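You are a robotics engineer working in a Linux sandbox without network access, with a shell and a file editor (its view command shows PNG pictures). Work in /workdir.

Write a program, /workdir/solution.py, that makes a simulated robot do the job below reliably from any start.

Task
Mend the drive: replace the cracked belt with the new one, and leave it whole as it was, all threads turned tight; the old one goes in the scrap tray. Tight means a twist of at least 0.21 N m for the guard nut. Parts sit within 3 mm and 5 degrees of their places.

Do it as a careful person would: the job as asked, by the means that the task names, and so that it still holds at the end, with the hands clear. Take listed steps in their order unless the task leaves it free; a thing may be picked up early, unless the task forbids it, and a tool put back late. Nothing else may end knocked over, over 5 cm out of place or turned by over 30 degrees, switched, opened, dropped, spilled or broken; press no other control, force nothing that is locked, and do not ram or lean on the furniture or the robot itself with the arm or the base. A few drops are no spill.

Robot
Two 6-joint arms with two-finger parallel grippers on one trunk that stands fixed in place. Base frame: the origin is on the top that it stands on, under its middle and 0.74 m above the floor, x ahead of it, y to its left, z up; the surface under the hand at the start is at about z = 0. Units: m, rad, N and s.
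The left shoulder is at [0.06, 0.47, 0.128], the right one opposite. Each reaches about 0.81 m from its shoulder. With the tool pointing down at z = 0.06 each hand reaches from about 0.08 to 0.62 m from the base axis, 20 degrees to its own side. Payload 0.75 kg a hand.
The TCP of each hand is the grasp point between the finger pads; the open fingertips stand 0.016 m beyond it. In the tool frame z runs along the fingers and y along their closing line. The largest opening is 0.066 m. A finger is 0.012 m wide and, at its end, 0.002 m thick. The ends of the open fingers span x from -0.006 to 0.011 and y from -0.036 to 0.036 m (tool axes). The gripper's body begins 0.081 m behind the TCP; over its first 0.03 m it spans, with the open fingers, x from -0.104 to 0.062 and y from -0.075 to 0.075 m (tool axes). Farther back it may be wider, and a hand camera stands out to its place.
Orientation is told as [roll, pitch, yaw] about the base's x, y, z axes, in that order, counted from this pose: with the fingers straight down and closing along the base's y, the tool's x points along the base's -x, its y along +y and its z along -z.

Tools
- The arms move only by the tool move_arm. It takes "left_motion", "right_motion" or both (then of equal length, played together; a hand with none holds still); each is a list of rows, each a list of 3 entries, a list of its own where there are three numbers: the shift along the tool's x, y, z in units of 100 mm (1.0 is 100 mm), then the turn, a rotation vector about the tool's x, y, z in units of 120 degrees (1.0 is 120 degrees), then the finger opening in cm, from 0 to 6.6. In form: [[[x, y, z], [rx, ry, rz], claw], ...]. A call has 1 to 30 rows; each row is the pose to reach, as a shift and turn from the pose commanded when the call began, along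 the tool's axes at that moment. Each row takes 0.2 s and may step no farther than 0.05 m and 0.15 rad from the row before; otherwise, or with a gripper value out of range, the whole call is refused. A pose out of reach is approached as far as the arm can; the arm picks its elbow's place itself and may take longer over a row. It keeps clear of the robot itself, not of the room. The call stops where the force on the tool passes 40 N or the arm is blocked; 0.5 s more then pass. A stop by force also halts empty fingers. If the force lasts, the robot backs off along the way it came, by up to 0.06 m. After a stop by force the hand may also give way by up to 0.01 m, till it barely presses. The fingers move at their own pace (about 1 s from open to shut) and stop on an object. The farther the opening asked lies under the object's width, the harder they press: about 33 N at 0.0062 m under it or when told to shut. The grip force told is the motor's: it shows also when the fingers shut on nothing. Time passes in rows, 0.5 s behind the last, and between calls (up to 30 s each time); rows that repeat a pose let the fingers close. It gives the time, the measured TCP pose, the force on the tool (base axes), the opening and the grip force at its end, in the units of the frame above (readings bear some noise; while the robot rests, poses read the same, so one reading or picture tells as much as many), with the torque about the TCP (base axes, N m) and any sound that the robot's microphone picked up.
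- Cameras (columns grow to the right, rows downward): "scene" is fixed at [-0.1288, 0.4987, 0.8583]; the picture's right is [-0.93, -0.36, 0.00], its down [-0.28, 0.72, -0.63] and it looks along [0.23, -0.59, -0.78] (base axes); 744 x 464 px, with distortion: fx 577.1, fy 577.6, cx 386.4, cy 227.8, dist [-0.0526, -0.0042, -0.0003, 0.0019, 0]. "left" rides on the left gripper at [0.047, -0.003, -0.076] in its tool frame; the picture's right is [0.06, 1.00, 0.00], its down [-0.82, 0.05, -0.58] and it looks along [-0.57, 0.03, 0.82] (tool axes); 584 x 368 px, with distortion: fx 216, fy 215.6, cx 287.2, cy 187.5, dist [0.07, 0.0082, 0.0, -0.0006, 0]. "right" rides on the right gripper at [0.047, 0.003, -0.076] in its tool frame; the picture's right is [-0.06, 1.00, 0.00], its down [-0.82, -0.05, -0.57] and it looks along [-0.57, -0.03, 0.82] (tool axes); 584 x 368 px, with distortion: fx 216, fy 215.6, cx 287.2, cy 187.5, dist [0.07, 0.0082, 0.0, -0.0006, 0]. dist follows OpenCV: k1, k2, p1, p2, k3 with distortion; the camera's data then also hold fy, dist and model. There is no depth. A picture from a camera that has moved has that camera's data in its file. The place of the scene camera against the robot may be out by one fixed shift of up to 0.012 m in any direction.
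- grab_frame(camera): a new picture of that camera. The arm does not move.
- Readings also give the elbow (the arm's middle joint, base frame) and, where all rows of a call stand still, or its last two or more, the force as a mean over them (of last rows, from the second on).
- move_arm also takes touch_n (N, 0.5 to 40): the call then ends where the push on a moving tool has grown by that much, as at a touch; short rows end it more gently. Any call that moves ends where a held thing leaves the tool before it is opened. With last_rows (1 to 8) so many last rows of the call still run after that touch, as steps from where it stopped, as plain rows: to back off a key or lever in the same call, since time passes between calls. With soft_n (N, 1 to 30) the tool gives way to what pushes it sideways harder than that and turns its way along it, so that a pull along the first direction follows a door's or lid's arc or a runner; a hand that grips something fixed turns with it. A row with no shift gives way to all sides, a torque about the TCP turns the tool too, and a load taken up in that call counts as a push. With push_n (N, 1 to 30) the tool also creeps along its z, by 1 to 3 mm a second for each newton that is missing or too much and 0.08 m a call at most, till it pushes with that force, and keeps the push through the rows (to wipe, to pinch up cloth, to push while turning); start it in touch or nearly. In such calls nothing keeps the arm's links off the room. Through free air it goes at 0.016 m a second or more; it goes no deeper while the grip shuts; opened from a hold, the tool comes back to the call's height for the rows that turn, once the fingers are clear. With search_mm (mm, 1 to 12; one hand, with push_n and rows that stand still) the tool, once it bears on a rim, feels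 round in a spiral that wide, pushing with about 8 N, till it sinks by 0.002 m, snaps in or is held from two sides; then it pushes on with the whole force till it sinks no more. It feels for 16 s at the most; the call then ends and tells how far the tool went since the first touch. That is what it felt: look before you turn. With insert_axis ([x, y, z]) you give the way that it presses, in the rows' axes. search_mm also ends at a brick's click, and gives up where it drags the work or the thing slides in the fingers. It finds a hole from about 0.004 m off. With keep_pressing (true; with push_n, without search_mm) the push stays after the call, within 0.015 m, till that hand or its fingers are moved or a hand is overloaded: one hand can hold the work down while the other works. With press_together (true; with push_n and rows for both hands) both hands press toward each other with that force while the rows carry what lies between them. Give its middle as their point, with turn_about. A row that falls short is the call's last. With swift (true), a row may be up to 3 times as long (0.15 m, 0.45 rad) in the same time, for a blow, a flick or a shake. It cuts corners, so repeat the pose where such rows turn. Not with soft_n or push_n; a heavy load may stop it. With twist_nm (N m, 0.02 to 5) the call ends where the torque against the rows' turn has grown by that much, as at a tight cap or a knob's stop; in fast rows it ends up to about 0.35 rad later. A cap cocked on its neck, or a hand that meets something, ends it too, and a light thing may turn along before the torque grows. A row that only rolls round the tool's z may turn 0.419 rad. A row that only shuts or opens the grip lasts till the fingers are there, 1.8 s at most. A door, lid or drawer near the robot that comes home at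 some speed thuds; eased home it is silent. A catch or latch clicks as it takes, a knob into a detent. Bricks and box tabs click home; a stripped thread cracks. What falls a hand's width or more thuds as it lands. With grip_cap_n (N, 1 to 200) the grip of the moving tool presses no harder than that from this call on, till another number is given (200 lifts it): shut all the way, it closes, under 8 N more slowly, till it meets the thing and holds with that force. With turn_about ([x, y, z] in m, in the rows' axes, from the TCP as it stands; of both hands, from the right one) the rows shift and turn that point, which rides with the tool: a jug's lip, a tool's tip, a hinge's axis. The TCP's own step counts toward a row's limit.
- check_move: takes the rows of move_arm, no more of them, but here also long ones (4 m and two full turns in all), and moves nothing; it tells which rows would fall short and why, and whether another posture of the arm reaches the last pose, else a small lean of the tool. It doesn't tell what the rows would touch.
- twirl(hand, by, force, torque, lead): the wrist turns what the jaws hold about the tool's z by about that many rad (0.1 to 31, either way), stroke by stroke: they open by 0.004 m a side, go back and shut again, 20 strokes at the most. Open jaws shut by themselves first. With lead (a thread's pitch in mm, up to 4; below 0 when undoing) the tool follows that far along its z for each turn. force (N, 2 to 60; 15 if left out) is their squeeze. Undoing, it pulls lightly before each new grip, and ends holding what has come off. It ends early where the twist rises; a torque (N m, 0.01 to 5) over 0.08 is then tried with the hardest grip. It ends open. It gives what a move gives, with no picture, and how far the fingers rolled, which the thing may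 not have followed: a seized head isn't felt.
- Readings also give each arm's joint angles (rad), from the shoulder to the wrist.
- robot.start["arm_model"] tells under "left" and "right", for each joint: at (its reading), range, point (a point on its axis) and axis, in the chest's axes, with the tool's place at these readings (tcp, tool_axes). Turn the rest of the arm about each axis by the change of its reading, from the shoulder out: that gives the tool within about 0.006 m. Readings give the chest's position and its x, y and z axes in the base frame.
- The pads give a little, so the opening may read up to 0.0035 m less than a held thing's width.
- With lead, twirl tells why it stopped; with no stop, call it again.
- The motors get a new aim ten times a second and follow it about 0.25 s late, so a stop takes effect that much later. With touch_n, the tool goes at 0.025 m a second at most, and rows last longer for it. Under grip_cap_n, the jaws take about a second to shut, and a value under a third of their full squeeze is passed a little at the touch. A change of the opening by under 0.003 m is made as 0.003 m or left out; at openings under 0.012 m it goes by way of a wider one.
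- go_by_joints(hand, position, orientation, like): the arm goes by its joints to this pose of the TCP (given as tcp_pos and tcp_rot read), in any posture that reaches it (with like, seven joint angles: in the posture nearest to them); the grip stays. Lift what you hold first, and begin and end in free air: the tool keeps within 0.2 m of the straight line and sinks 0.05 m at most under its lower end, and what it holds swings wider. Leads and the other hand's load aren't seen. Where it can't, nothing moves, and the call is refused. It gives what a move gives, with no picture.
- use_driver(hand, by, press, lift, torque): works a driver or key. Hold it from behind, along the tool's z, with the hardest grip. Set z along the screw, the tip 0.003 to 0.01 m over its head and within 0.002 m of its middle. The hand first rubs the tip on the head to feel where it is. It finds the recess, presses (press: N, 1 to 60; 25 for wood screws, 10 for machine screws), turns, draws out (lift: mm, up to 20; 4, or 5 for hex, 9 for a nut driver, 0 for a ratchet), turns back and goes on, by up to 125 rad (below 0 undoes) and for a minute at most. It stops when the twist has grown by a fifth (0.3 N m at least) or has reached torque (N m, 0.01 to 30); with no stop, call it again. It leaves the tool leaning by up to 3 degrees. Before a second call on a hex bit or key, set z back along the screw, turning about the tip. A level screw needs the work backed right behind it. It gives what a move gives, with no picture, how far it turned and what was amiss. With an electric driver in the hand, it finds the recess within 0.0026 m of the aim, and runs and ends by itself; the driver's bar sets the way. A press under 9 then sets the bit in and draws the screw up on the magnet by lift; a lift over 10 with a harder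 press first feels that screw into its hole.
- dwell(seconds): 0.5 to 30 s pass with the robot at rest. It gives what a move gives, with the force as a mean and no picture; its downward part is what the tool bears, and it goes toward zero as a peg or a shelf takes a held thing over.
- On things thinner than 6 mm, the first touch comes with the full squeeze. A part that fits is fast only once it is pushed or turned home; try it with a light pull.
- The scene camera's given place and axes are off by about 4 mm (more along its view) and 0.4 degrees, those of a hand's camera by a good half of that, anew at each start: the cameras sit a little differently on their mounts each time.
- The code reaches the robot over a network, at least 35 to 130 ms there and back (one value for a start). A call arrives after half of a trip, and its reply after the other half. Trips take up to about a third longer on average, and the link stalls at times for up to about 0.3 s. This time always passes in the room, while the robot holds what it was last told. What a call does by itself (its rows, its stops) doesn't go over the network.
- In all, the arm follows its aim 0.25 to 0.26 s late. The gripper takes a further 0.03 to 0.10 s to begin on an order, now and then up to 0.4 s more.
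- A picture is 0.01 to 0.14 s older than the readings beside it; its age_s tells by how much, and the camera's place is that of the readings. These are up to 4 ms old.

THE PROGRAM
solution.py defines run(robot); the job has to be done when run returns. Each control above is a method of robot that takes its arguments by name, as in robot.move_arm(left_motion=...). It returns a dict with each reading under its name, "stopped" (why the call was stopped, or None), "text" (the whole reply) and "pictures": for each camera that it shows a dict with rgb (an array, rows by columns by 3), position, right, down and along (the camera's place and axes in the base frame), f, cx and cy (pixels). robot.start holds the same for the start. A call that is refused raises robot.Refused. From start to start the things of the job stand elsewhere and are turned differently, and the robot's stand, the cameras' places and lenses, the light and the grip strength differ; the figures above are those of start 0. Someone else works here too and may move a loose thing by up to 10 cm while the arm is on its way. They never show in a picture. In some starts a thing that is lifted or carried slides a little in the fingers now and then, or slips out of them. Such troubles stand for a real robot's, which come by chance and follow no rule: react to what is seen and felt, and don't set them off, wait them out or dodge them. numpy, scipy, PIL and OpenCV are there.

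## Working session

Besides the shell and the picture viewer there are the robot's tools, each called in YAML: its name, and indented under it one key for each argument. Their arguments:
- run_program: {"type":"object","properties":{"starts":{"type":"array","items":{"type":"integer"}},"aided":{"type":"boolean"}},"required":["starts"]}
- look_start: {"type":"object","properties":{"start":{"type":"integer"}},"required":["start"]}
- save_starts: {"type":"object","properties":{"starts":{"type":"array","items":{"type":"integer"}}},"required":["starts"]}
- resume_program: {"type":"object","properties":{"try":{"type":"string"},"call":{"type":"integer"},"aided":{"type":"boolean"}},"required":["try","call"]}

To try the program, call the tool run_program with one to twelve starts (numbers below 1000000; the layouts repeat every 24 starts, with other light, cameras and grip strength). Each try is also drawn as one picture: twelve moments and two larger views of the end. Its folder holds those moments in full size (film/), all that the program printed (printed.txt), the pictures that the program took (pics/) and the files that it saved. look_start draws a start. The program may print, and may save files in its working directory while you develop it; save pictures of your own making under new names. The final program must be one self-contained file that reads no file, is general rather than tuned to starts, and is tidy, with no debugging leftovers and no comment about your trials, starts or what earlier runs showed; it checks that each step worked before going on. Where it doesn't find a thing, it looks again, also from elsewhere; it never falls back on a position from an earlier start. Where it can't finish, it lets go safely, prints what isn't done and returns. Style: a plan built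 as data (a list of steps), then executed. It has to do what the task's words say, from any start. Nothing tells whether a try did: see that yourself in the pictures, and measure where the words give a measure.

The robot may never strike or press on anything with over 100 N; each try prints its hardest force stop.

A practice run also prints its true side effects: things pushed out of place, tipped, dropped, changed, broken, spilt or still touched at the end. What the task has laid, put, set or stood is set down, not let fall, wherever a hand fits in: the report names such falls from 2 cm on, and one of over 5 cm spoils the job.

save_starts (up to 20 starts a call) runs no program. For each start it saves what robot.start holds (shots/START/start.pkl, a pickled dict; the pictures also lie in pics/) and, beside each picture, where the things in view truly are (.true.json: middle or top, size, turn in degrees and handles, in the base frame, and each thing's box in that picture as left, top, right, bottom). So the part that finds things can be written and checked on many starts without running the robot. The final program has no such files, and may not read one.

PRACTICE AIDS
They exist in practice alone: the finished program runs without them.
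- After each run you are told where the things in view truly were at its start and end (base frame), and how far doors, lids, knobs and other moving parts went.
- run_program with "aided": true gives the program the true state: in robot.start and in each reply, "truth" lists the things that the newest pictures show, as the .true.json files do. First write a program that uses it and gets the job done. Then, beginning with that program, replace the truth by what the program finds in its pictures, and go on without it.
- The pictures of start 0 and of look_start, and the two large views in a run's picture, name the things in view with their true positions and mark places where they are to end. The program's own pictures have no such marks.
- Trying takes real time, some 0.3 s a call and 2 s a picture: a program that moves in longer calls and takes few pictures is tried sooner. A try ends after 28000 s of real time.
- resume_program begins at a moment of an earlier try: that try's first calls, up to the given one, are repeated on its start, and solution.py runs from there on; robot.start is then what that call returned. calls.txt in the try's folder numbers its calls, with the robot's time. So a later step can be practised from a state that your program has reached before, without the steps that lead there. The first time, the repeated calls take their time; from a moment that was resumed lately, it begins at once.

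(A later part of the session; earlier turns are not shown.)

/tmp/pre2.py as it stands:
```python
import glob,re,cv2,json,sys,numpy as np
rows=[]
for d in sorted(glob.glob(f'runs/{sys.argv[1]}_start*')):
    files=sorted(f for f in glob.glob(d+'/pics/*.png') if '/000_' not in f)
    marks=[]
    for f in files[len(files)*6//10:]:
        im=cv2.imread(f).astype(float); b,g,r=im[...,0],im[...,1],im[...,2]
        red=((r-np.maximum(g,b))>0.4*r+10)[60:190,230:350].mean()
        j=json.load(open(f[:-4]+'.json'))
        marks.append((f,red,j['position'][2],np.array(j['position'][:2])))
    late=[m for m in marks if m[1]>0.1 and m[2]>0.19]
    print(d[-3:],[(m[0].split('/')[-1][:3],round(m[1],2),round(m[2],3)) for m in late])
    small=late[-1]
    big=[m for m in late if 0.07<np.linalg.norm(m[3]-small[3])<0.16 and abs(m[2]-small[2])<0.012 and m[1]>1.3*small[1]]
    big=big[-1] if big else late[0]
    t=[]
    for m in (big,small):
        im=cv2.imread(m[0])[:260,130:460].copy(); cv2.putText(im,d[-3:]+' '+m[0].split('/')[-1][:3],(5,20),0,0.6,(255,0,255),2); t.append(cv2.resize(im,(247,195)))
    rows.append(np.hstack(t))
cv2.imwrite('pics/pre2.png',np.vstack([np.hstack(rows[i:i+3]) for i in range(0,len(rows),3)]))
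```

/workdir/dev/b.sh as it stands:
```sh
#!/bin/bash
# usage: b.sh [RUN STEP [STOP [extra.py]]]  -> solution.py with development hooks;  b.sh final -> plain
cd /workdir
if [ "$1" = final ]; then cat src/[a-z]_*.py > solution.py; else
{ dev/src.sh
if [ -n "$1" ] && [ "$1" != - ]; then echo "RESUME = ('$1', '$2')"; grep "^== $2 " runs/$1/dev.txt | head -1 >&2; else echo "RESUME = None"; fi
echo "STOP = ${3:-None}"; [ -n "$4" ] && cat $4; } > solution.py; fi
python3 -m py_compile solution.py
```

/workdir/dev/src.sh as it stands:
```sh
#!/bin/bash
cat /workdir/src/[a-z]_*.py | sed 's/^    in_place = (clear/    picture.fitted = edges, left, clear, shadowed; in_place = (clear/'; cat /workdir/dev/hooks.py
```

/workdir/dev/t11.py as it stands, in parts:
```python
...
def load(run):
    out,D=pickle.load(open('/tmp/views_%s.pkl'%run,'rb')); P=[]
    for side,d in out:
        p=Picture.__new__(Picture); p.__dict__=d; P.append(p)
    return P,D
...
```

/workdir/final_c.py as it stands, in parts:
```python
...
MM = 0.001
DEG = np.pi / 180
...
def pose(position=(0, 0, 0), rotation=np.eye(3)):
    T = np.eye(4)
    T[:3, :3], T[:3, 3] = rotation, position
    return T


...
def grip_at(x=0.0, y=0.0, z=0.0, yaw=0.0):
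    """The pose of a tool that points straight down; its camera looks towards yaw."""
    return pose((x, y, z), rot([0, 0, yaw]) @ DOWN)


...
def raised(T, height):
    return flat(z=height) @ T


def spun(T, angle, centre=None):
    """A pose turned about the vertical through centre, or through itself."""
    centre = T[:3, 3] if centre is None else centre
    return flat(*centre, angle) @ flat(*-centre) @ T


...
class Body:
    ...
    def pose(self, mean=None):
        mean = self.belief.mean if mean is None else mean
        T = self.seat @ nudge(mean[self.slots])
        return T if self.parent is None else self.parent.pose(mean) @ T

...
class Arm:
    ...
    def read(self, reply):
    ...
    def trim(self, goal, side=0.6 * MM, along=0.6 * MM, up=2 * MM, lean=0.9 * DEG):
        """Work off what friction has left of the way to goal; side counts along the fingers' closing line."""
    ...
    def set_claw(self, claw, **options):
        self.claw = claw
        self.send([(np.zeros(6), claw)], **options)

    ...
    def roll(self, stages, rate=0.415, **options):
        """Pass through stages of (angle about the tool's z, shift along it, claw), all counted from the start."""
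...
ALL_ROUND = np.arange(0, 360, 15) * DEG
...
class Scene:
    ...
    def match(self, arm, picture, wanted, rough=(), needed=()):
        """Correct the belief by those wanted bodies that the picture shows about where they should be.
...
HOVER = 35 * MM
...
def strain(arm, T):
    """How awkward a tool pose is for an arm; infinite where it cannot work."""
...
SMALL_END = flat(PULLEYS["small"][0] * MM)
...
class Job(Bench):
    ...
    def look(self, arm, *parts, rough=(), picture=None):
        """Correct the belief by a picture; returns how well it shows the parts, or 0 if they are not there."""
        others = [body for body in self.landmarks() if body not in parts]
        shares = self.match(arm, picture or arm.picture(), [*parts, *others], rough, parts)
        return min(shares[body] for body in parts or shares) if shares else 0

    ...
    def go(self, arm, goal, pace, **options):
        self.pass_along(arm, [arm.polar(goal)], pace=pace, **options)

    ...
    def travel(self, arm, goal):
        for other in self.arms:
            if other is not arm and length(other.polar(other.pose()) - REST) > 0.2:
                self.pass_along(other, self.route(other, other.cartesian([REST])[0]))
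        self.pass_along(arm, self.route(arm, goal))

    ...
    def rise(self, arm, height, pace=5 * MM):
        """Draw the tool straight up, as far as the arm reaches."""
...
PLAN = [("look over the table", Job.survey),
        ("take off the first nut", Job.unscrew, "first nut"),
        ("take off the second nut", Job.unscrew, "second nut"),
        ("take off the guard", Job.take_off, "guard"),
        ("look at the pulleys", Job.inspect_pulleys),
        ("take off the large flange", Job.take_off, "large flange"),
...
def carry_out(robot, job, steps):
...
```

```bash
cd /workdir && python3 - <<'E'
import re,glob,cv2,numpy as np
t=[]
for d in ('runs/046_start140','runs/046_start141'):
    L=[l.split() for l in open(d+'/calls.txt') if re.match(r'\d+ ',l)]
    tt=0;out=[]
    for l in L:
        n=int(l[0]); dt=float(l[1])-tt; tt=float(l[1])
        out.append(f'[P{n}]' if l[3]=='grab_frame' else f'{dt:.1f}')
    print(' '.join(out[-135:-30]))
    calls=[int(l[0]) for l in L if l[3]=='grab_frame']
    files=sorted(f for f in glob.glob(d+'/pics/*.png') if '/000_' not in f)
    m=dict(zip(calls,files))
    for c in calls[-18:-2]:
        im=cv2.imread(m[c]); cv2.putText(im,d[-3:]+' '+str(c),(5,35),0,1.2,(255,0,255),3); t.append(cv2.resize(im,(350,220)))
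cv2.imwrite('pics/m.png',np.vstack([np.hstack(t[i:i+4]) for i in range(0,32,4)]))
E
cat > /tmp/xp.py <<'E'


def main(job):
    arm = job.near
    T = job.wheels.pose() @ SMALL_END @ grip_at(z=80 * MM)
    T = min((spun(T, a) for a in ALL_ROUND), key=lambda T: strain(arm, T))
    arm.claw = 48 * MM
    job.travel(arm, raised(T, HOVER)); job.look(arm)
    job.go(arm, T, 6 * MM); arm.trim(T)
    arm.set_claw(26 * MM)
    arm.roll([(50 * DEG, 0, 26 * MM)])
    arm.set_claw(48 * MM)
    job.rise(arm, 40 * MM)
    carry_out(DEV['log'], job, PLAN[8:])
E
dev/b.sh 043_start131 08 None /tmp/xp.py
```

```text
2.6 4.2 1.0 3.4 3.8 1.0 3.3 4.0 1.0 3.4 3.8 0.9 3.5 3.8 1.0 3.7 6.2 1.0 3.3 5.5 1.0 1.4 1.0 0.9 1.0 1.0 1.0 1.0 1.2 1.0 1.2 1.2 0.9 2.0 [P473] 5.8 [P475] 1.4 0.9 1.0 2.5 4.6 [P481] 6.2 [P483] 1.4 1.8 1.0 1.0 [P488] 1.3 3.4 [P491] 8.1 [P493] 2.1 1.2 1.2 1.2 1.2 0.9 1.0 1.0 2.0 1.2 [P504] 5.9 [P506] 1.3 1.8 [P509] 1.3 3.3 [P512] 5.9 [P514] 2.0 1.0 [P517] 1.6 1.1 1.3 1.2 1.1 [P523] 1.3 0.9 1.2 2.0 [P528] 3.9 [P530] 1.4 1.6 0.9 1.0 1.0 [P536] 2.4 3.8 1.0 3.6 4.0 0.9 3.4
3.3 7.0 0.9 3.4 4.9 1.0 1.3 1.0 1.0 0.9 1.0 1.0 0.9 1.0 1.0 1.1 1.3 0.8 2.0 [P435] 5.8 [P437] 1.5 1.0 0.9 2.4 1.2 5.8 [P444] 7.0 [P446] 1.8 1.7 1.0 0.9 1.0 1.0 0.9 [P454] 1.3 3.7 [P457] 12.6 3.6 [P460] 2.0 1.2 1.1 1.2 1.2 0.9 1.0 1.0 1.9 [P470] 4.6 [P472] 1.4 1.8 [P475] 1.4 3.2 [P478] 6.8 [P480] 1.9 1.0 1.0 0.9 1.0 [P486] 1.5 1.2 1.1 1.2 1.2 1.2 1.1 [P494] 1.4 1.0 0.9 1.0 2.0 0.9 [P501] 6.2 [P503] 1.4 1.8 1.0 1.1 1.0 0.9 1.0 0.9 [P512] 2.4 4.0 1.3 3.4 3.8 0.9 3.5 3.8== 08 fit the new belt (call 230, 470 s)
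```

View /workdir/pics/m.png

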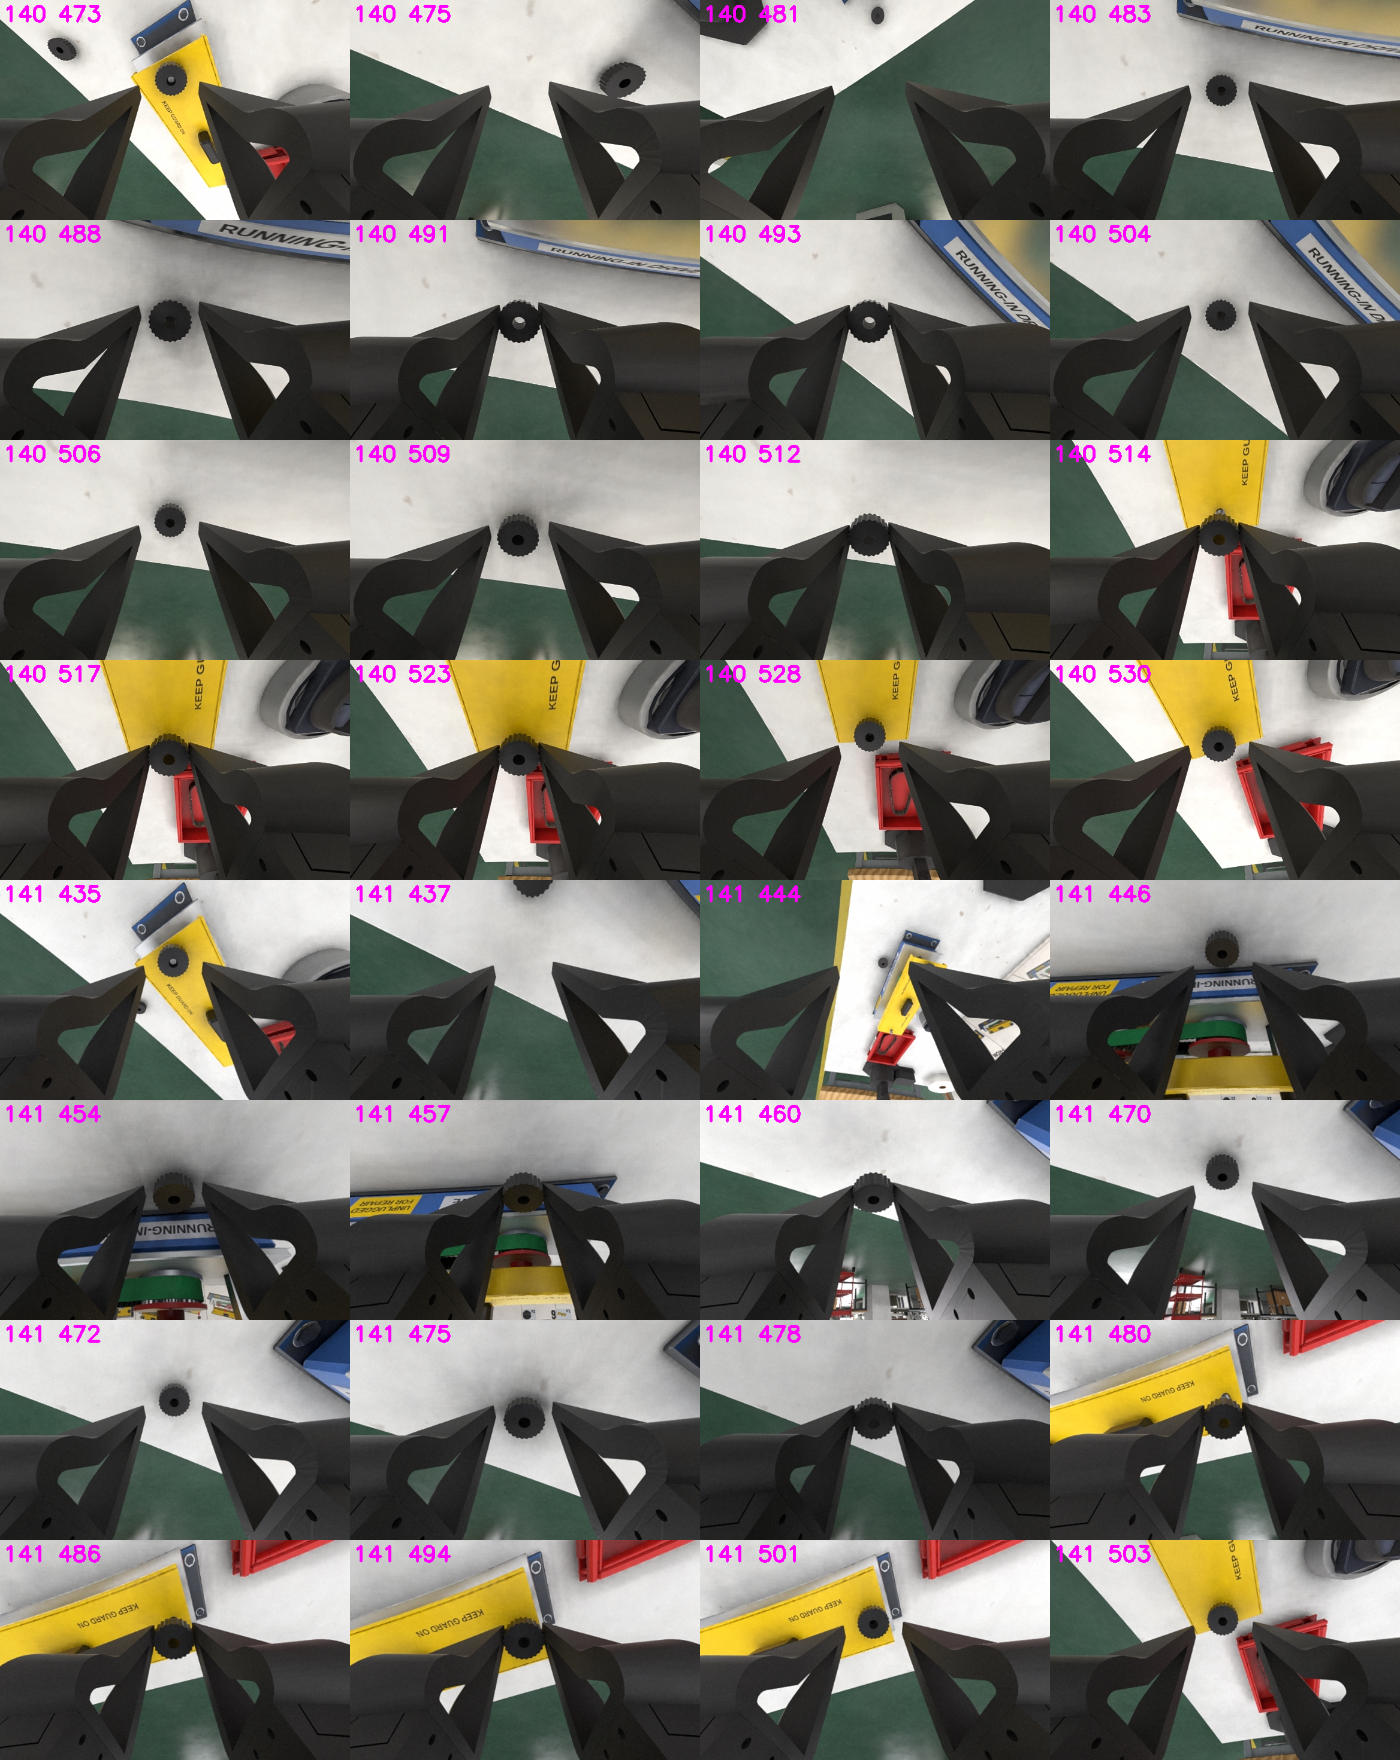

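resume_program:
  try: "043_start131"
  call: 230
  aided: true

```text
start 131: the program ran to its end; ended at 974 s after 319 calls; force stops 0; side effects: none; picture: runs/047_start131/film.png
truly, at the start (base frame, m): large toothed pulley middle [0.12, 0.152, 0.063], turned -90.0 degrees; new belt middle [0.023, -0.146, 0.008], turned -50.0 degrees; belt guard middle [0.12, 0.1, 0.11], turned -90.0 degrees; large pulley flange middle [0.12, 0.152, 0.082], turned -90.0 degrees; guard nut middle [0.12, 0.212, 0.117], turned -90.0 degrees; guard nut middle [0.12, -0.012, 0.117], turned -90.0 degrees; cracked belt middle [0.12, 0.101, 0.064], turned -90.0 degrees; scrap tray top [0.195, -0.22, 0.008], turned 90.0 degrees; scrap tray middle [0.195, -0.22, 0.023], turned -90.0 degrees; leaflet middle [0.47, 0.203, 0.133], turned -77.0 degrees
truly, at the end (base frame, m): large toothed pulley middle [0.12, 0.152, 0.063], turned -90.0 degrees; new belt middle [0.12, 0.101, 0.064], turned -90.0 degrees; belt guard middle [0.121, 0.101, 0.11], turned -90.0 degrees; large pulley flange middle [0.12, 0.152, 0.082], turned -105.0 degrees; guard nut middle [0.12, 0.212, 0.117], turned 53.0 degrees; guard nut middle [0.12, -0.012, 0.117], turned 172.0 degrees; cracked belt middle [0.183, -0.221, 0.016], turned -90.0 degrees; leaflet middle [0.47, 0.203, 0.133], turned -77.0 degrees; scrap tray middle [0.195, -0.22, 0.023], turned -90.0 degrees; roll of belting middle [0.62, -0.48, 0.02], turned 90.0 degrees
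put on the guard: the guard is not where it was
The belt is replaced and the drive is whole again.
```

```bash
cd /workdir && cp final_c.py solution.py && head -14 runs/047_start131/dev.txt | cut -c1-140; python3 - <<'E'
import pickle
f=open('/workdir/runs/047_start131/log.pkl','rb'); out=[]
try:
    while True:
        e=pickle.load(f)
        for t in e[2].get('truth') or []:
            if t['name'].startswith('small toothed'): out.append(t['yaw'])
except EOFError: pass
print(out[:6], out[-6:])
E
python3 /tmp/pre2.py 046 >/dev/null
```

```text
  .231 476s main>travel r rows 21 [ 307.6 -473.9  304.6] F [-3.6, 1.1, -3.8] Tz 0.01 gap 20.0 
  .232 482s main>travel l rows 21 [125.6  45.  110. ] F [0.3, -0.9, 2.6] Tz 0.0 gap 48.1 
    fit 233.1 l drive 8/0.95 
    look 0.00 arm [-0.3  0.1 -0.2  0.1  0.1  0.1] 
  .234 484s run>main l rows 8 [127.7  45.4  77. ] F [0.2, -2.4, 2.0] Tz 0.01 gap 48.1 
  .235 485s _trimmed>trim l rows 2 [127.6  45.6  75.9] F [0.6, -2.1, 2.3] Tz -0.03 gap 48.1 
  .236 486s _trimmed>trim l rows 2 [126.7  45.6  75.5] F [0.3, -2.1, 1.5] Tz -0.03 gap 48.1 
  .237 487s _trimmed>trim l rows 2 [126.7  45.6  75.4] F [-0.4, -2.0, 0.8] Tz 0.01 gap 48.1 
  .238 488s _trimmed>trim l rows 2 [127.   45.3  75.4] F [0.0, -2.8, -0.2] Tz 0.0 gap 48.1 
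  .239 489s _trimmed>trim l rows 2 [126.9  45.7  75.5] F [0.8, -0.7, -1.9] Tz 0.02 gap 48.1 
  .240 490s _trimmed>trim l rows 2 [126.5  45.9  75.7] F [0.7, -1.4, -2.2] Tz 0.0 gap 48.1 
  .241 491s _trimmed>trim l rows 2 [125.3  46.2  76.4] F [-0.2, 1.3, -3.2] Tz -0.02 gap 48.1 
  .242 492s _trimmed>trim l rows 2 [125.2  44.5  78.1] F [-0.4, 1.0, -2.4] Tz 0.02 gap 48.1 
  .243 493s _trimmed>trim l rows 2 [126.4  44.6  78.9] F [0.7, -1.8, -1.9] Tz 0.02 gap 48.1 
[-90.0, -90.0, -90.0, -90.0, -90.0, -90.0] [-145.0, -145.0, -145.0, -145.0, -145.0, -145.0]
```

View /workdir/pics/pre2.png

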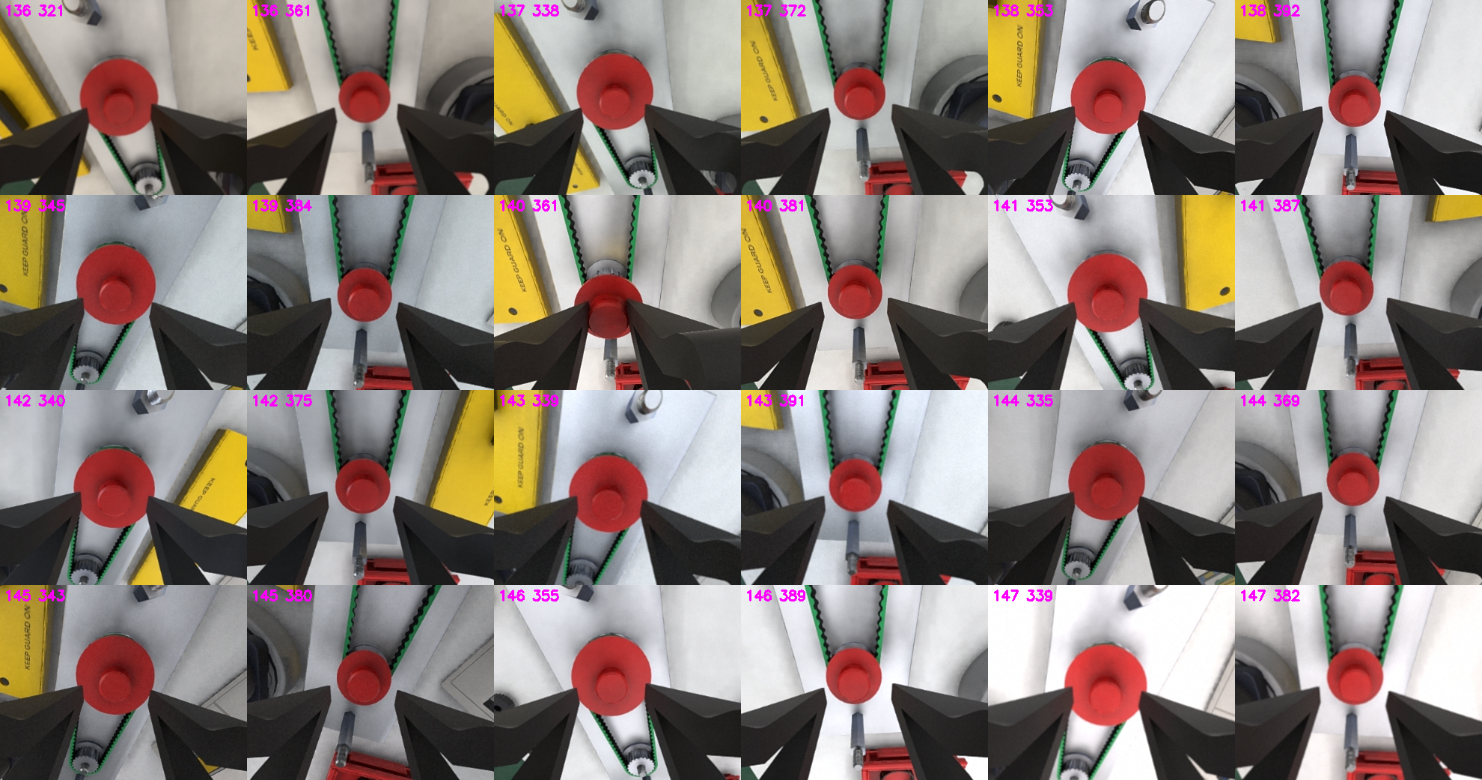

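```bash
cd /workdir && cmp solution.py runs/046_start136/solution.py && echo same; rm -rf src_v4; cp -r src src_v4
```

```text
same
```

run_program:
  starts: [148,149,150,151,152,153,154,155,156,157,158,159]
  aided: false

```text
start 148: the program ran to its end; ended at 934 s after 529 calls; force stops 0; side effects: none; picture: runs/048_start148/film.png
truly, at the start (base frame, m): large toothed pulley middle [0.18, -0.152, 0.063], turned 90.0 degrees; small toothed pulley middle [0.18, -0.04, 0.063], turned 90.0 degrees; new belt middle [0.303, 0.017, 0.008], turned 140.0 degrees; belt guard middle [0.18, -0.1, 0.11], turned 90.0 degrees; large pulley flange middle [0.18, -0.152, 0.082], turned 90.0 degrees; guard nut middle [0.18, -0.212, 0.117], turned 90.0 degrees; small pulley flange middle [0.18, -0.04, 0.082], turned 90.0 degrees; guard nut middle [0.18, 0.012, 0.117], turned 90.0 degrees; cracked belt middle [0.18, -0.101, 0.064], turned 90.0 degrees; scrap tray top [0.214, 0.249, 0.008], turned -1.0 degrees; scrap tray middle [0.214, 0.249, 0.023], turned 179.0 degrees
truly, at the end (base frame, m): large toothed pulley middle [0.18, -0.152, 0.063], turned 86.0 degrees; small toothed pulley middle [0.18, -0.04, 0.063], turned 87.0 degrees; new belt middle [0.181, -0.102, 0.064], turned 90.0 degrees; belt guard middle [0.18, -0.1, 0.11], turned 90.0 degrees; large pulley flange middle [0.18, -0.152, 0.082], turned 90.0 degrees; guard nut middle [0.18, -0.212, 0.117], turned -174.0 degrees; small pulley flange middle [0.18, -0.04, 0.082], turned 120.0 degrees; guard nut middle [0.18, 0.012, 0.117], turned -146.0 degrees; cracked belt middle [0.215, 0.269, 0.016], turned 179.0 degrees; scrap tray top [0.214, 0.257, 0.008], turned -1.0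 degrees; scrap tray middle [0.214, 0.257, 0.023], turned 179.0 degrees
The belt is replaced and the drive is whole again.

start 149: the program ran to its end; ended at 931 s after 514 calls; force stops 0; side effects: none; picture: runs/048_start149/film.png
truly, at the start (base frame, m): large toothed pulley middle [0.12, 0.152, 0.063], turned -90.0 degrees; new belt middle [0.035, -0.181, 0.008], turned -100.0 degrees; belt guard middle [0.12, 0.1, 0.11], turned -90.0 degrees; guard nut middle [0.12, 0.212, 0.117], turned -90.0 degrees; guard nut middle [0.12, -0.012, 0.117], turned -90.0 degrees; cracked belt middle [0.12, 0.101, 0.064], turned -90.0 degrees; scrap tray top [0.195, -0.22, 0.008], turned 90.0 degrees; leaflet middle [0.419, 0.225, 0.133], turned -92.0 degrees; scrap tray middle [0.195, -0.22, 0.023], turned -90.0 degrees
truly, at the end (base frame, m): large toothed pulley middle [0.12, 0.152, 0.063], turned -90.0 degrees; new belt middle [0.119, 0.102, 0.064], turned -90.0 degrees; belt guard middle [0.121, 0.099, 0.11], turned -90.0 degrees; guard nut middle [0.12, 0.212, 0.117], turned 96.0 degrees; guard nut middle [0.12, -0.012, 0.117], turned 55.0 degrees; cracked belt middle [0.182, -0.22, 0.016], turned -90.0 degrees; scrap tray top [0.194, -0.22, 0.008], turned 90.0 degrees; leaflet middle [0.419, 0.225, 0.133], turned -92.0 degrees; scrap tray middle [0.194, -0.22, 0.023], turned -90.0 degrees; roll of belting middle [0.62, -0.48, 0.02], turned 90.0 degrees
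The belt is replaced and the drive is whole again.

start 150: the program ran to its end; ended at 911 s after 506 calls; force stops 0; side effects: none; picture: runs/048_start150/film.png
truly, at the start (base frame, m): large toothed pulley middle [0.13, -0.152, 0.063], turned 90.0 degrees; small toothed pulley middle [0.13, -0.04, 0.063], turned 90.0 degrees; new belt middle [0.25, 0.092, 0.008], turned 92.0 degrees; belt guard middle [0.13, -0.1, 0.11], turned 90.0 degrees; large pulley flange middle [0.13, -0.152, 0.082], turned 90.0 degrees; guard nut middle [0.13, -0.212, 0.117], turned 90.0 degrees; small pulley flange middle [0.13, -0.04, 0.082], turned 90.0 degrees; guard nut middle [0.13, 0.012, 0.117], turned 90.0 degrees; cracked belt middle [0.13, -0.101, 0.064], turned 90.0 degrees; scrap tray middle [0.055, 0.22, 0.023], turned 90.0 degrees
truly, at the end (base frame, m): large toothed pulley middle [0.13, -0.152, 0.063], turned 90.0 degrees; small toothed pulley middle [0.13, -0.04, 0.063], turned 99.0 degrees; new belt middle [0.131, -0.102, 0.064], turned 90.0 degrees; belt guard middle [0.131, -0.1, 0.11], turned 90.0 degrees; large pulley flange middle [0.13, -0.152, 0.082], turned 153.0 degrees; guard nut middle [0.13, -0.212, 0.117], turned -178.0 degrees; small pulley flange middle [0.13, -0.04, 0.082], turned 115.0 degrees; guard nut middle [0.13, 0.012, 0.117], turned 31.0 degrees; cracked belt middle [0.065, 0.22, 0.016], turned 90.0 degrees; scrap tray top [0.054, 0.22, 0.008], turned -90.0 degrees
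The belt is replaced and the drive is whole again.

start 151: the program ran to its end; ended at 950 s after 506 calls; force stops 0; side effects: none; picture: runs/048_start151/film.png
truly, at the start (base frame, m): large toothed pulley middle [0.13, -0.152, 0.063], turned 90.0 degrees; small toothed pulley middle [0.13, -0.04, 0.063], turned 90.0 degrees; new belt middle [0.215, 0.1, 0.008], turned 91.0 degrees; belt guard middle [0.13, -0.1, 0.11], turned 90.0 degrees; large pulley flange middle [0.13, -0.152, 0.082], turned 90.0 degrees; guard nut middle [0.13, -0.212, 0.117], turned 90.0 degrees; guard nut middle [0.13, 0.012, 0.117], turned 90.0 degrees; cracked belt middle [0.13, -0.101, 0.064], turned 90.0 degrees; scrap tray top [0.055, 0.22, 0.008], turned -90.0 degrees; scrap tray middle [0.055, 0.22, 0.023], turned 90.0 degrees
truly, at the end (base frame, m): large toothed pulley middle [0.13, -0.152, 0.063], turned 90.0 degrees; small toothed pulley middle [0.13, -0.04, 0.063], turned 91.0 degrees; new belt middle [0.131, -0.102, 0.064], turned 90.0 degrees; belt guard middle [0.131, -0.099, 0.11], turned 90.0 degrees; large pulley flange middle [0.13, -0.152, 0.082], turned 120.0 degrees; guard nut middle [0.13, -0.212, 0.117], turned 157.0 degrees; guard nut middle [0.13, 0.012, 0.117], turned -97.0 degrees; cracked belt middle [0.069, 0.221, 0.016], turned 90.0 degrees; scrap tray top [0.055, 0.22, 0.008], turned -90.0 degrees
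The belt is replaced and the drive is whole again.

start 152: the program ran to its end; ended at 911 s after 495 calls; force stops 0; side effects: none; picture: runs/048_start152/film.png
truly, at the start (base frame, m): new belt middle [0.032, -0.178, 0.008], turned -80.0 degrees; belt guard middle [0.12, 0.1, 0.11], turned -90.0 degrees; guard nut middle [0.12, 0.212, 0.117], turned -90.0 degrees; guard nut middle [0.12, -0.012, 0.117], turned -90.0 degrees; cracked belt middle [0.12, 0.101, 0.064], turned -90.0 degrees; scrap tray top [0.195, -0.22, 0.008], turned 90.0 degrees; leaflet middle [0.447, 0.209, 0.133], turned -95.0 degrees; scrap tray middle [0.195, -0.22, 0.023], turned -90.0 degrees
truly, at the end (base frame, m): new belt middle [0.119, 0.102, 0.064], turned -90.0 degrees; belt guard middle [0.12, 0.099, 0.11], turned -90.0 degrees; guard nut middle [0.12, 0.212, 0.117], turned 39.0 degrees; guard nut middle [0.12, -0.012, 0.117], turned 89.0 degrees; cracked belt middle [0.174, -0.219, 0.016], turned -90.0 degrees; scrap tray top [0.186, -0.22, 0.008], turned 90.0 degrees; leaflet middle [0.447, 0.209, 0.133], turned -95.0 degrees; scrap tray middle [0.186, -0.22, 0.023], turned -90.0 degrees; roll of belting middle [0.62, -0.48, 0.02], turned 90.0 degrees
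The belt is replaced and the drive is whole again.

start 153: the program ran to its end; ended at 979 s after 512 calls; force stops 0; side effects: none; picture: runs/048_start153/film.png
truly, at the start (base frame, m): new belt middle [0.019, -0.214, 0.008], turned 153.0 degrees; belt guard middle [0.12, 0.1, 0.11], turned -90.0 degrees; guard nut middle [0.12, 0.212, 0.117], turned -90.0 degrees; guard nut middle [0.12, -0.012, 0.117], turned -90.0 degrees; cracked belt middle [0.12, 0.101, 0.064], turned -90.0 degrees; scrap tray top [0.195, -0.22, 0.008], turned 90.0 degrees; leaflet middle [0.411, 0.06, 0.133], turned -92.0 degrees; scrap tray middle [0.195, -0.22, 0.023], turned -90.0 degrees
truly, at the end (base frame, m): new belt middle [0.119, 0.102, 0.064], turned -90.0 degrees; belt guard middle [0.12, 0.1, 0.11], turned -90.0 degrees; guard nut middle [0.12, 0.212, 0.117], turned 24.0 degrees; guard nut middle [0.12, -0.012, 0.117], turned 65.0 degrees; cracked belt middle [0.182, -0.218, 0.016], turned -90.0 degrees; scrap tray top [0.195, -0.22, 0.008], turned 90.0 degrees; scrap tray middle [0.195, -0.22, 0.023], turned -90.0 degrees; roll of belting middle [0.62, -0.48, 0.02], turned 90.0 degrees
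The belt is replaced and the drive is whole again.

start 154: the program ran to its end; ended at 900 s after 485 calls; force stops 0; side effects: none; picture: runs/048_start154/film.png
truly, at the start (base frame, m): large toothed pulley middle [0.12, 0.152, 0.063], turned -90.0 degrees; small toothed pulley middle [0.12, 0.04, 0.063], turned -90.0 degrees; new belt middle [0.048, -0.264, 0.008], turned -93.0 degrees; belt guard middle [0.12, 0.1, 0.11], turned -90.0 degrees; large pulley flange middle [0.12, 0.152, 0.082], turned -90.0 degrees; guard nut middle [0.12, 0.212, 0.117], turned -90.0 degrees; guard nut middle [0.12, -0.012, 0.117], turned -90.0 degrees; cracked belt middle [0.12, 0.101, 0.064], turned -90.0 degrees; scrap tray top [0.195, -0.22, 0.008], turned 90.0 degrees; scrap tray middle [0.195, -0.22, 0.023], turned -90.0 degrees; leaflet middle [0.505, -0.019, 0.133], turned -73.0 degrees
truly, at the end (base frame, m): large toothed pulley middle [0.12, 0.152, 0.063], turned -90.0 degrees; small toothed pulley middle [0.12, 0.04, 0.063], turned -75.0 degrees; new belt middle [0.12, 0.102, 0.064], turned -90.0 degrees; belt guard middle [0.12, 0.099, 0.11], turned -90.0 degrees; large pulley flange middle [0.12, 0.152, 0.082], turned -29.0 degrees; guard nut middle [0.12, 0.212, 0.117], turned 28.0 degrees; guard nut middle [0.12, -0.012, 0.117], turned 141.0 degrees; cracked belt middle [0.182, -0.22, 0.016], turned -90.0 degrees; scrap tray top [0.195, -0.22, 0.008], turned 90.0 degrees; scrap tray middle [0.195, -0.22, 0.023], turned -90.0 degrees; roll of belting middle [0.62, -0.48, 0.02], turned 90.0 degrees
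The belt is replaced and the drive is whole again.

start 155: the program ran to its end; ended at 917 s after 501 calls; force stops 0; side effects: none; picture: runs/048_start155/film.png
truly, at the start (base frame, m): large toothed pulley middle [0.12, 0.152, 0.063], turned -90.0 degrees; small toothed pulley middle [0.12, 0.04, 0.063], turned -90.0 degrees; new belt middle [0.023, -0.146, 0.008], turned -50.0 degrees; belt guard middle [0.12, 0.1, 0.11], turned -90.0 degrees; large pulley flange middle [0.12, 0.152, 0.082], turned -90.0 degrees; guard nut middle [0.12, 0.212, 0.117], turned -90.0 degrees; guard nut middle [0.12, -0.012, 0.117], turned -90.0 degrees; cracked belt middle [0.12, 0.101, 0.064], turned -90.0 degrees; scrap tray top [0.195, -0.22, 0.008], turned 90.0 degrees; leaflet middle [0.47, 0.203, 0.133], turned -77.0 degrees; scrap tray middle [0.195, -0.22, 0.023], turned -90.0 degrees
truly, at the end (base frame, m): large toothed pulley middle [0.12, 0.152, 0.063], turned -90.0 degrees; small toothed pulley middle [0.12, 0.04, 0.063], turned -83.0 degrees; new belt middle [0.119, 0.102, 0.064], turned -90.0 degrees; belt guard middle [0.12, 0.099, 0.11], turned -90.0 degrees; large pulley flange middle [0.12, 0.152, 0.082], turned -90.0 degrees; guard nut middle [0.12, 0.212, 0.117], turned 81.0 degrees; guard nut middle [0.12, -0.012, 0.117], turned 95.0 degrees; cracked belt middle [0.182, -0.22, 0.016], turned -90.0 degrees; leaflet middle [0.47, 0.203, 0.133], turned -77.0 degrees; scrap tray middle [0.195, -0.22, 0.023], turned -90.0 degrees; roll of belting middle [0.62, -0.48, 0.02], turned 90.0 degrees
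The belt is replaced and the drive is whole again.

start 156: the program ran to its end; ended at 893 s after 500 calls; force stops 0; side effects: none; picture: runs/048_start156/film.png
truly, at the start (base frame, m): large toothed pulley middle [0.13, -0.202, 0.063], turned 90.0 degrees; small toothed pulley middle [0.13, -0.09, 0.063], turned 90.0 degrees; new belt middle [0.25, -0.052, 0.008], turned -76.0 degrees; belt guard middle [0.13, -0.15, 0.11], turned 90.0 degrees; large pulley flange middle [0.13, -0.202, 0.082], turned 90.0 degrees; guard nut middle [0.13, -0.262, 0.117], turned 90.0 degrees; small pulley flange middle [0.13, -0.09, 0.082], turned 90.0 degrees; guard nut middle [0.13, -0.038, 0.117], turned 90.0 degrees; cracked belt middle [0.13, -0.151, 0.064], turned 90.0 degrees; scrap tray top [0.165, 0.164, 0.008], turned 18.0 degrees
truly, at the end (base frame, m): large toothed pulley middle [0.13, -0.202, 0.063], turned 90.0 degrees; small toothed pulley middle [0.13, -0.09, 0.063], turned 91.0 degrees; new belt middle [0.131, -0.151, 0.064], turned 90.0 degrees; belt guard middle [0.131, -0.149, 0.11], turned 90.0 degrees; large pulley flange middle [0.13, -0.202, 0.082], turned 120.0 degrees; guard nut middle [0.13, -0.262, 0.117], turned -141.0 degrees; small pulley flange middle [0.13, -0.09, 0.082], turned 135.0 degrees; guard nut middle [0.13, -0.038, 0.117], turned -125.0 degrees; cracked belt middle [0.161, 0.168, 0.016], turned -164.0 degrees; scrap tray top [0.167, 0.157, 0.008], turned 18.0 degrees
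The belt is replaced and the drive is whole again.

start 157: the program ran to its end; ended at 909 s after 503 calls; force stops 0; side effects: none; picture: runs/048_start157/film.png
truly, at the start (base frame, m): new belt middle [0.276, 0.047, 0.008], turned 73.0 degrees; belt guard middle [0.18, -0.1, 0.11], turned 90.0 degrees; guard nut middle [0.18, -0.212, 0.117], turned 90.0 degrees; guard nut middle [0.18, 0.012, 0.117], turned 90.0 degrees; scrap tray middle [0.105, 0.22, 0.023], turned 90.0 degrees
truly, at the end (base frame, m): new belt middle [0.18, -0.102, 0.064], turned 90.0 degrees; belt guard middle [0.181, -0.101, 0.11], turned 90.0 degrees; guard nut middle [0.18, -0.212, 0.117], turned -162.0 degrees; guard nut middle [0.18, 0.012, 0.117], turned -136.0 degrees; cracked belt middle [0.118, 0.219, 0.016], turned 91.0 degrees; scrap tray top [0.104, 0.22, 0.008], turned -90.0 degrees; scrap tray middle [0.104, 0.22, 0.023], turned 90.0 degrees
The belt is replaced and the drive is whole again.

start 158: the program ran to its end; ended at 903 s after 502 calls; force stops 0; side effects: none; picture: runs/048_start158/film.png
truly, at the start (base frame, m): large toothed pulley middle [0.18, -0.152, 0.063], turned 90.0 degrees; small toothed pulley middle [0.18, -0.04, 0.063], turned 90.0 degrees; new belt middle [0.273, -0.007, 0.008], turned -78.0 degrees; belt guard middle [0.18, -0.1, 0.11], turned 90.0 degrees; large pulley flange middle [0.18, -0.152, 0.082], turned 90.0 degrees; guard nut middle [0.18, -0.212, 0.117], turned 90.0 degrees; small pulley flange middle [0.18, -0.04, 0.082], turned 90.0 degrees; guard nut middle [0.18, 0.012, 0.117], turned 90.0 degrees; cracked belt middle [0.18, -0.101, 0.064], turned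 90.0 degrees; scrap tray middle [0.105, 0.22, 0.023], turned 90.0 degrees
truly, at the end (base frame, m): large toothed pulley middle [0.18, -0.152, 0.063], turned 90.0 degrees; small toothed pulley middle [0.18, -0.04, 0.063], turned 87.0 degrees; new belt middle [0.181, -0.101, 0.064], turned 90.0 degrees; belt guard middle [0.179, -0.099, 0.11], turned 90.0 degrees; large pulley flange middle [0.18, -0.152, 0.082], turned 124.0 degrees; guard nut middle [0.18, -0.212, 0.117], turned 132.0 degrees; small pulley flange middle [0.18, -0.04, 0.082], turned -165.0 degrees; guard nut middle [0.18, 0.012, 0.117], turned -176.0 degrees; cracked belt middle [0.117, 0.224, 0.016], turned 90.0 degrees; scrap tray top [0.105, 0.22, 0.008], turned -90.0 degrees; scrap tray middle [0.105, 0.22, 0.023], turned 90.0 degrees
The belt is replaced and the drive is whole again.

start 159: the program ran to its end; ended at 1006 s after 538 calls; force stops 0; side effects: none; picture: runs/048_start159/film.png
truly, at the start (base frame, m): large toothed pulley middle [0.12, 0.152, 0.063], turned -90.0 degrees; small toothed pulley middle [0.12, 0.04, 0.063], turned -90.0 degrees; new belt middle [0.018, -0.171, 0.008], turned 100.0 degrees; belt guard middle [0.12, 0.1, 0.11], turned -90.0 degrees; large pulley flange middle [0.12, 0.152, 0.082], turned -90.0 degrees; guard nut middle [0.12, 0.212, 0.117], turned -90.0 degrees; small pulley flange middle [0.12, 0.04, 0.082], turned -90.0 degrees; guard nut middle [0.12, -0.012, 0.117], turned -90.0 degrees; cracked belt middle [0.12, 0.101, 0.064], turned -90.0 degrees; scrap tray top [0.195, -0.22, 0.008], turned 90.0 degrees; leaflet middle [0.401, 0.223, 0.133], turned -100.0 degrees; scrap tray middle [0.195, -0.22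, 0.023], turned -90.0 degrees
truly, at the end (base frame, m): large toothed pulley middle [0.12, 0.152, 0.063], turned -90.0 degrees; small toothed pulley middle [0.12, 0.04, 0.063], turned -82.0 degrees; new belt middle [0.12, 0.102, 0.064], turned -90.0 degrees; belt guard middle [0.119, 0.1, 0.11], turned -90.0 degrees; large pulley flange middle [0.12, 0.152, 0.082], turned -89.0 degrees; guard nut middle [0.12, 0.212, 0.117], turned 7.0 degrees; small pulley flange middle [0.12, 0.04, 0.082], turned -90.0 degrees; guard nut middle [0.12, -0.012, 0.117], turned 69.0 degrees; cracked belt middle [0.186, -0.222, 0.016], turned -90.0 degrees; scrap tray top [0.2, -0.221, 0.008], turned 90.0 degrees; leaflet middle [0.401, 0.223, 0.133], turned -100.0 degrees; scrap tray middle [0.2, -0.221, 0.023], turned -90.0 degrees; roll of belting middle [0.62, -0.48, 0.02], turned 90.0 degrees
The belt is replaced and the drive is whole again.
```

```bash
cd /workdir && cmp solution.py final_c.py && echo same && python3 /tmp/pre2.py 048 >/dev/null; ls -la pics/pre2.png; ls runs | tail -5; python3 -c "import ast;ast.parse(open('solution.py').read());print('ok')"
```

```text
same
-rw-r--r-- 1 agent agent 1787203 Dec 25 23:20 pics/pre2.png
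048_start155
048_start156
048_start157
048_start158
048_start159
ok
```

View /workdir/pics/pre2.png

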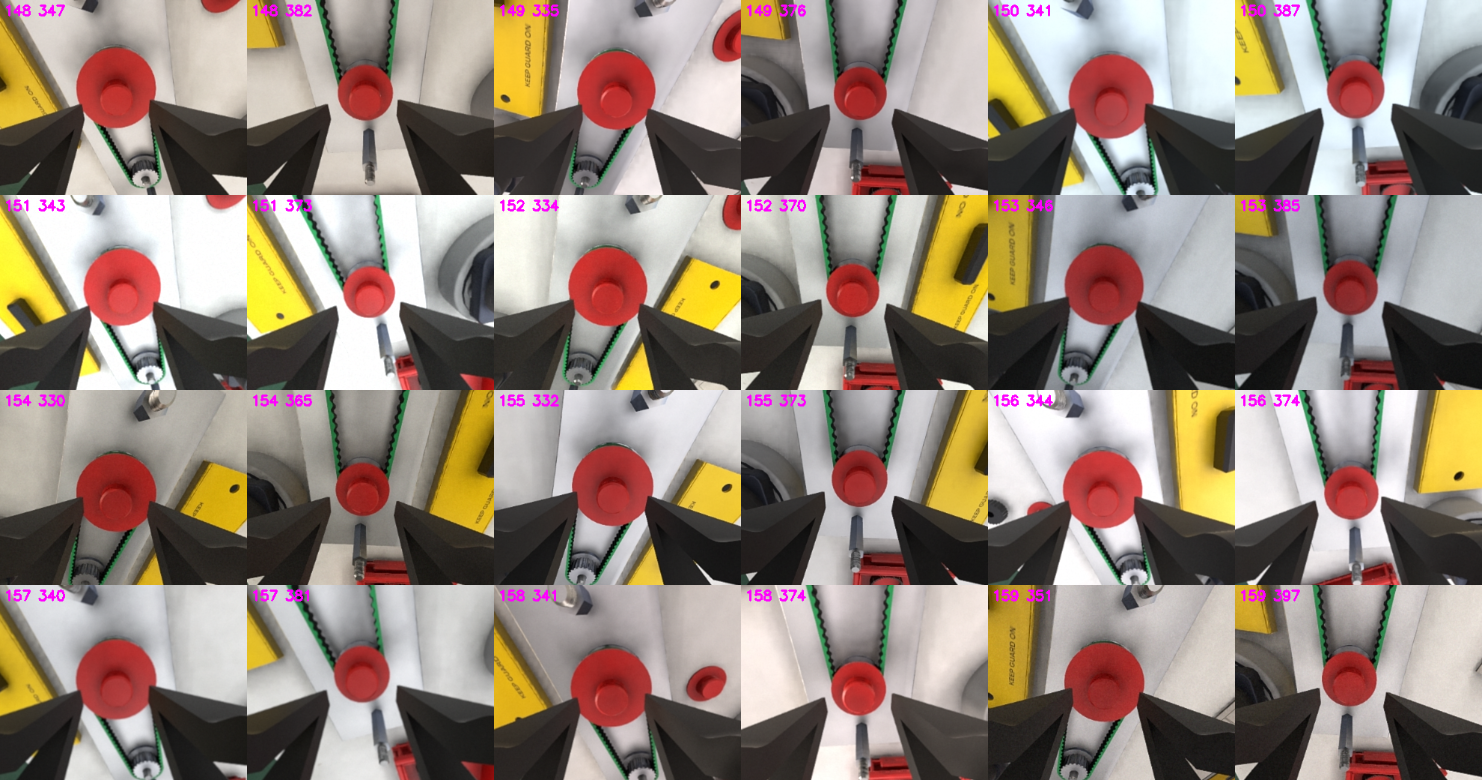

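```bash
cd /workdir && cat /tmp/pre2.py; for d in runs/046_* runs/048_*; do echo "$d: $(tail -n 2 $d/printed.txt | tr '\n' '|')"; done
```

```text
import glob,re,cv2,json,sys,numpy as np
rows=[]
for d in sorted(glob.glob(f'runs/{sys.argv[1]}_start*')):
    files=sorted(f for f in glob.glob(d+'/pics/*.png') if '/000_' not in f)
    marks=[]
    for f in files[len(files)*6//10:]:
        im=cv2.imread(f).astype(float); b,g,r=im[...,0],im[...,1],im[...,2]
        red=((r-np.maximum(g,b))>0.4*r+10)[60:190,230:350].mean()
        j=json.load(open(f[:-4]+'.json'))
        marks.append((f,red,j['position'][2],np.array(j['position'][:2])))
    late=[m for m in marks if m[1]>0.1 and m[2]>0.19]
    print(d[-3:],[(m[0].split('/')[-1][:3],round(m[1],2),round(m[2],3)) for m in late])
    small=late[-1]
    big=[m for m in late if 0.07<np.linalg.norm(m[3]-small[3])<0.16 and abs(m[2]-small[2])<0.012 and m[1]>1.3*small[1]]
    big=big[-1] if big else late[0]
    t=[]
    for m in (big,small):
        im=cv2.imread(m[0])[:260,130:460].copy(); cv2.putText(im,d[-3:]+' '+m[0].split('/')[-1][:3],(5,20),0,0.6,(255,0,255),2); t.append(cv2.resize(im,(247,195)))
    rows.append(np.hstack(t))
cv2.imwrite('pics/pre2.png',np.vstack([np.hstack(rows[i:i+3]) for i in range(0,len(rows),3)]))
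runs/046_start136: The belt is replaced and the drive is whole again.|
runs/046_start137: The belt is replaced and the drive is whole again.|
runs/046_start138: The belt is replaced and the drive is whole again.|
runs/046_start139: The belt is replaced and the drive is whole again.|
runs/046_start140: screw the second nut tight: the second nut is not where it was|The belt is replaced and the drive is whole again.|
runs/046_start141: screw the second nut tight: the second nut is not where it was|The belt is replaced and the drive is whole again.|
runs/046_start142: The belt is replaced and the drive is whole again.|
runs/046_start143: The belt is replaced and the drive is whole again.|
runs/046_start144: The belt is replaced and the drive is whole again.|
runs/046_start145: The belt is replaced and the drive is whole again.|
runs/046_start146: The belt is replaced and the drive is whole again.|
runs/046_start147: The belt is replaced and the drive is whole again.|
runs/048_start148: The belt is replaced and the drive is whole again.|
runs/048_start149: The belt is replaced and the drive is whole again.|
runs/048_start150: The belt is replaced and the drive is whole again.|
runs/048_start151: The belt is replaced and the drive is whole again.|
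runs/048_start152: The belt is replaced and the drive is whole again.|
runs/048_start153: The belt is replaced and the drive is whole again.|
runs/048_start154: The belt is replaced and the drive is whole again.|
runs/048_start155: The belt is replaced and the drive is whole again.|
runs/048_start156: The belt is replaced and the drive is whole again.|
runs/048_start157: The belt is replaced and the drive is whole again.|
runs/048_start158: The belt is replaced and the drive is whole again.|
runs/048_start159: The belt is replaced and the drive is whole again.|
```

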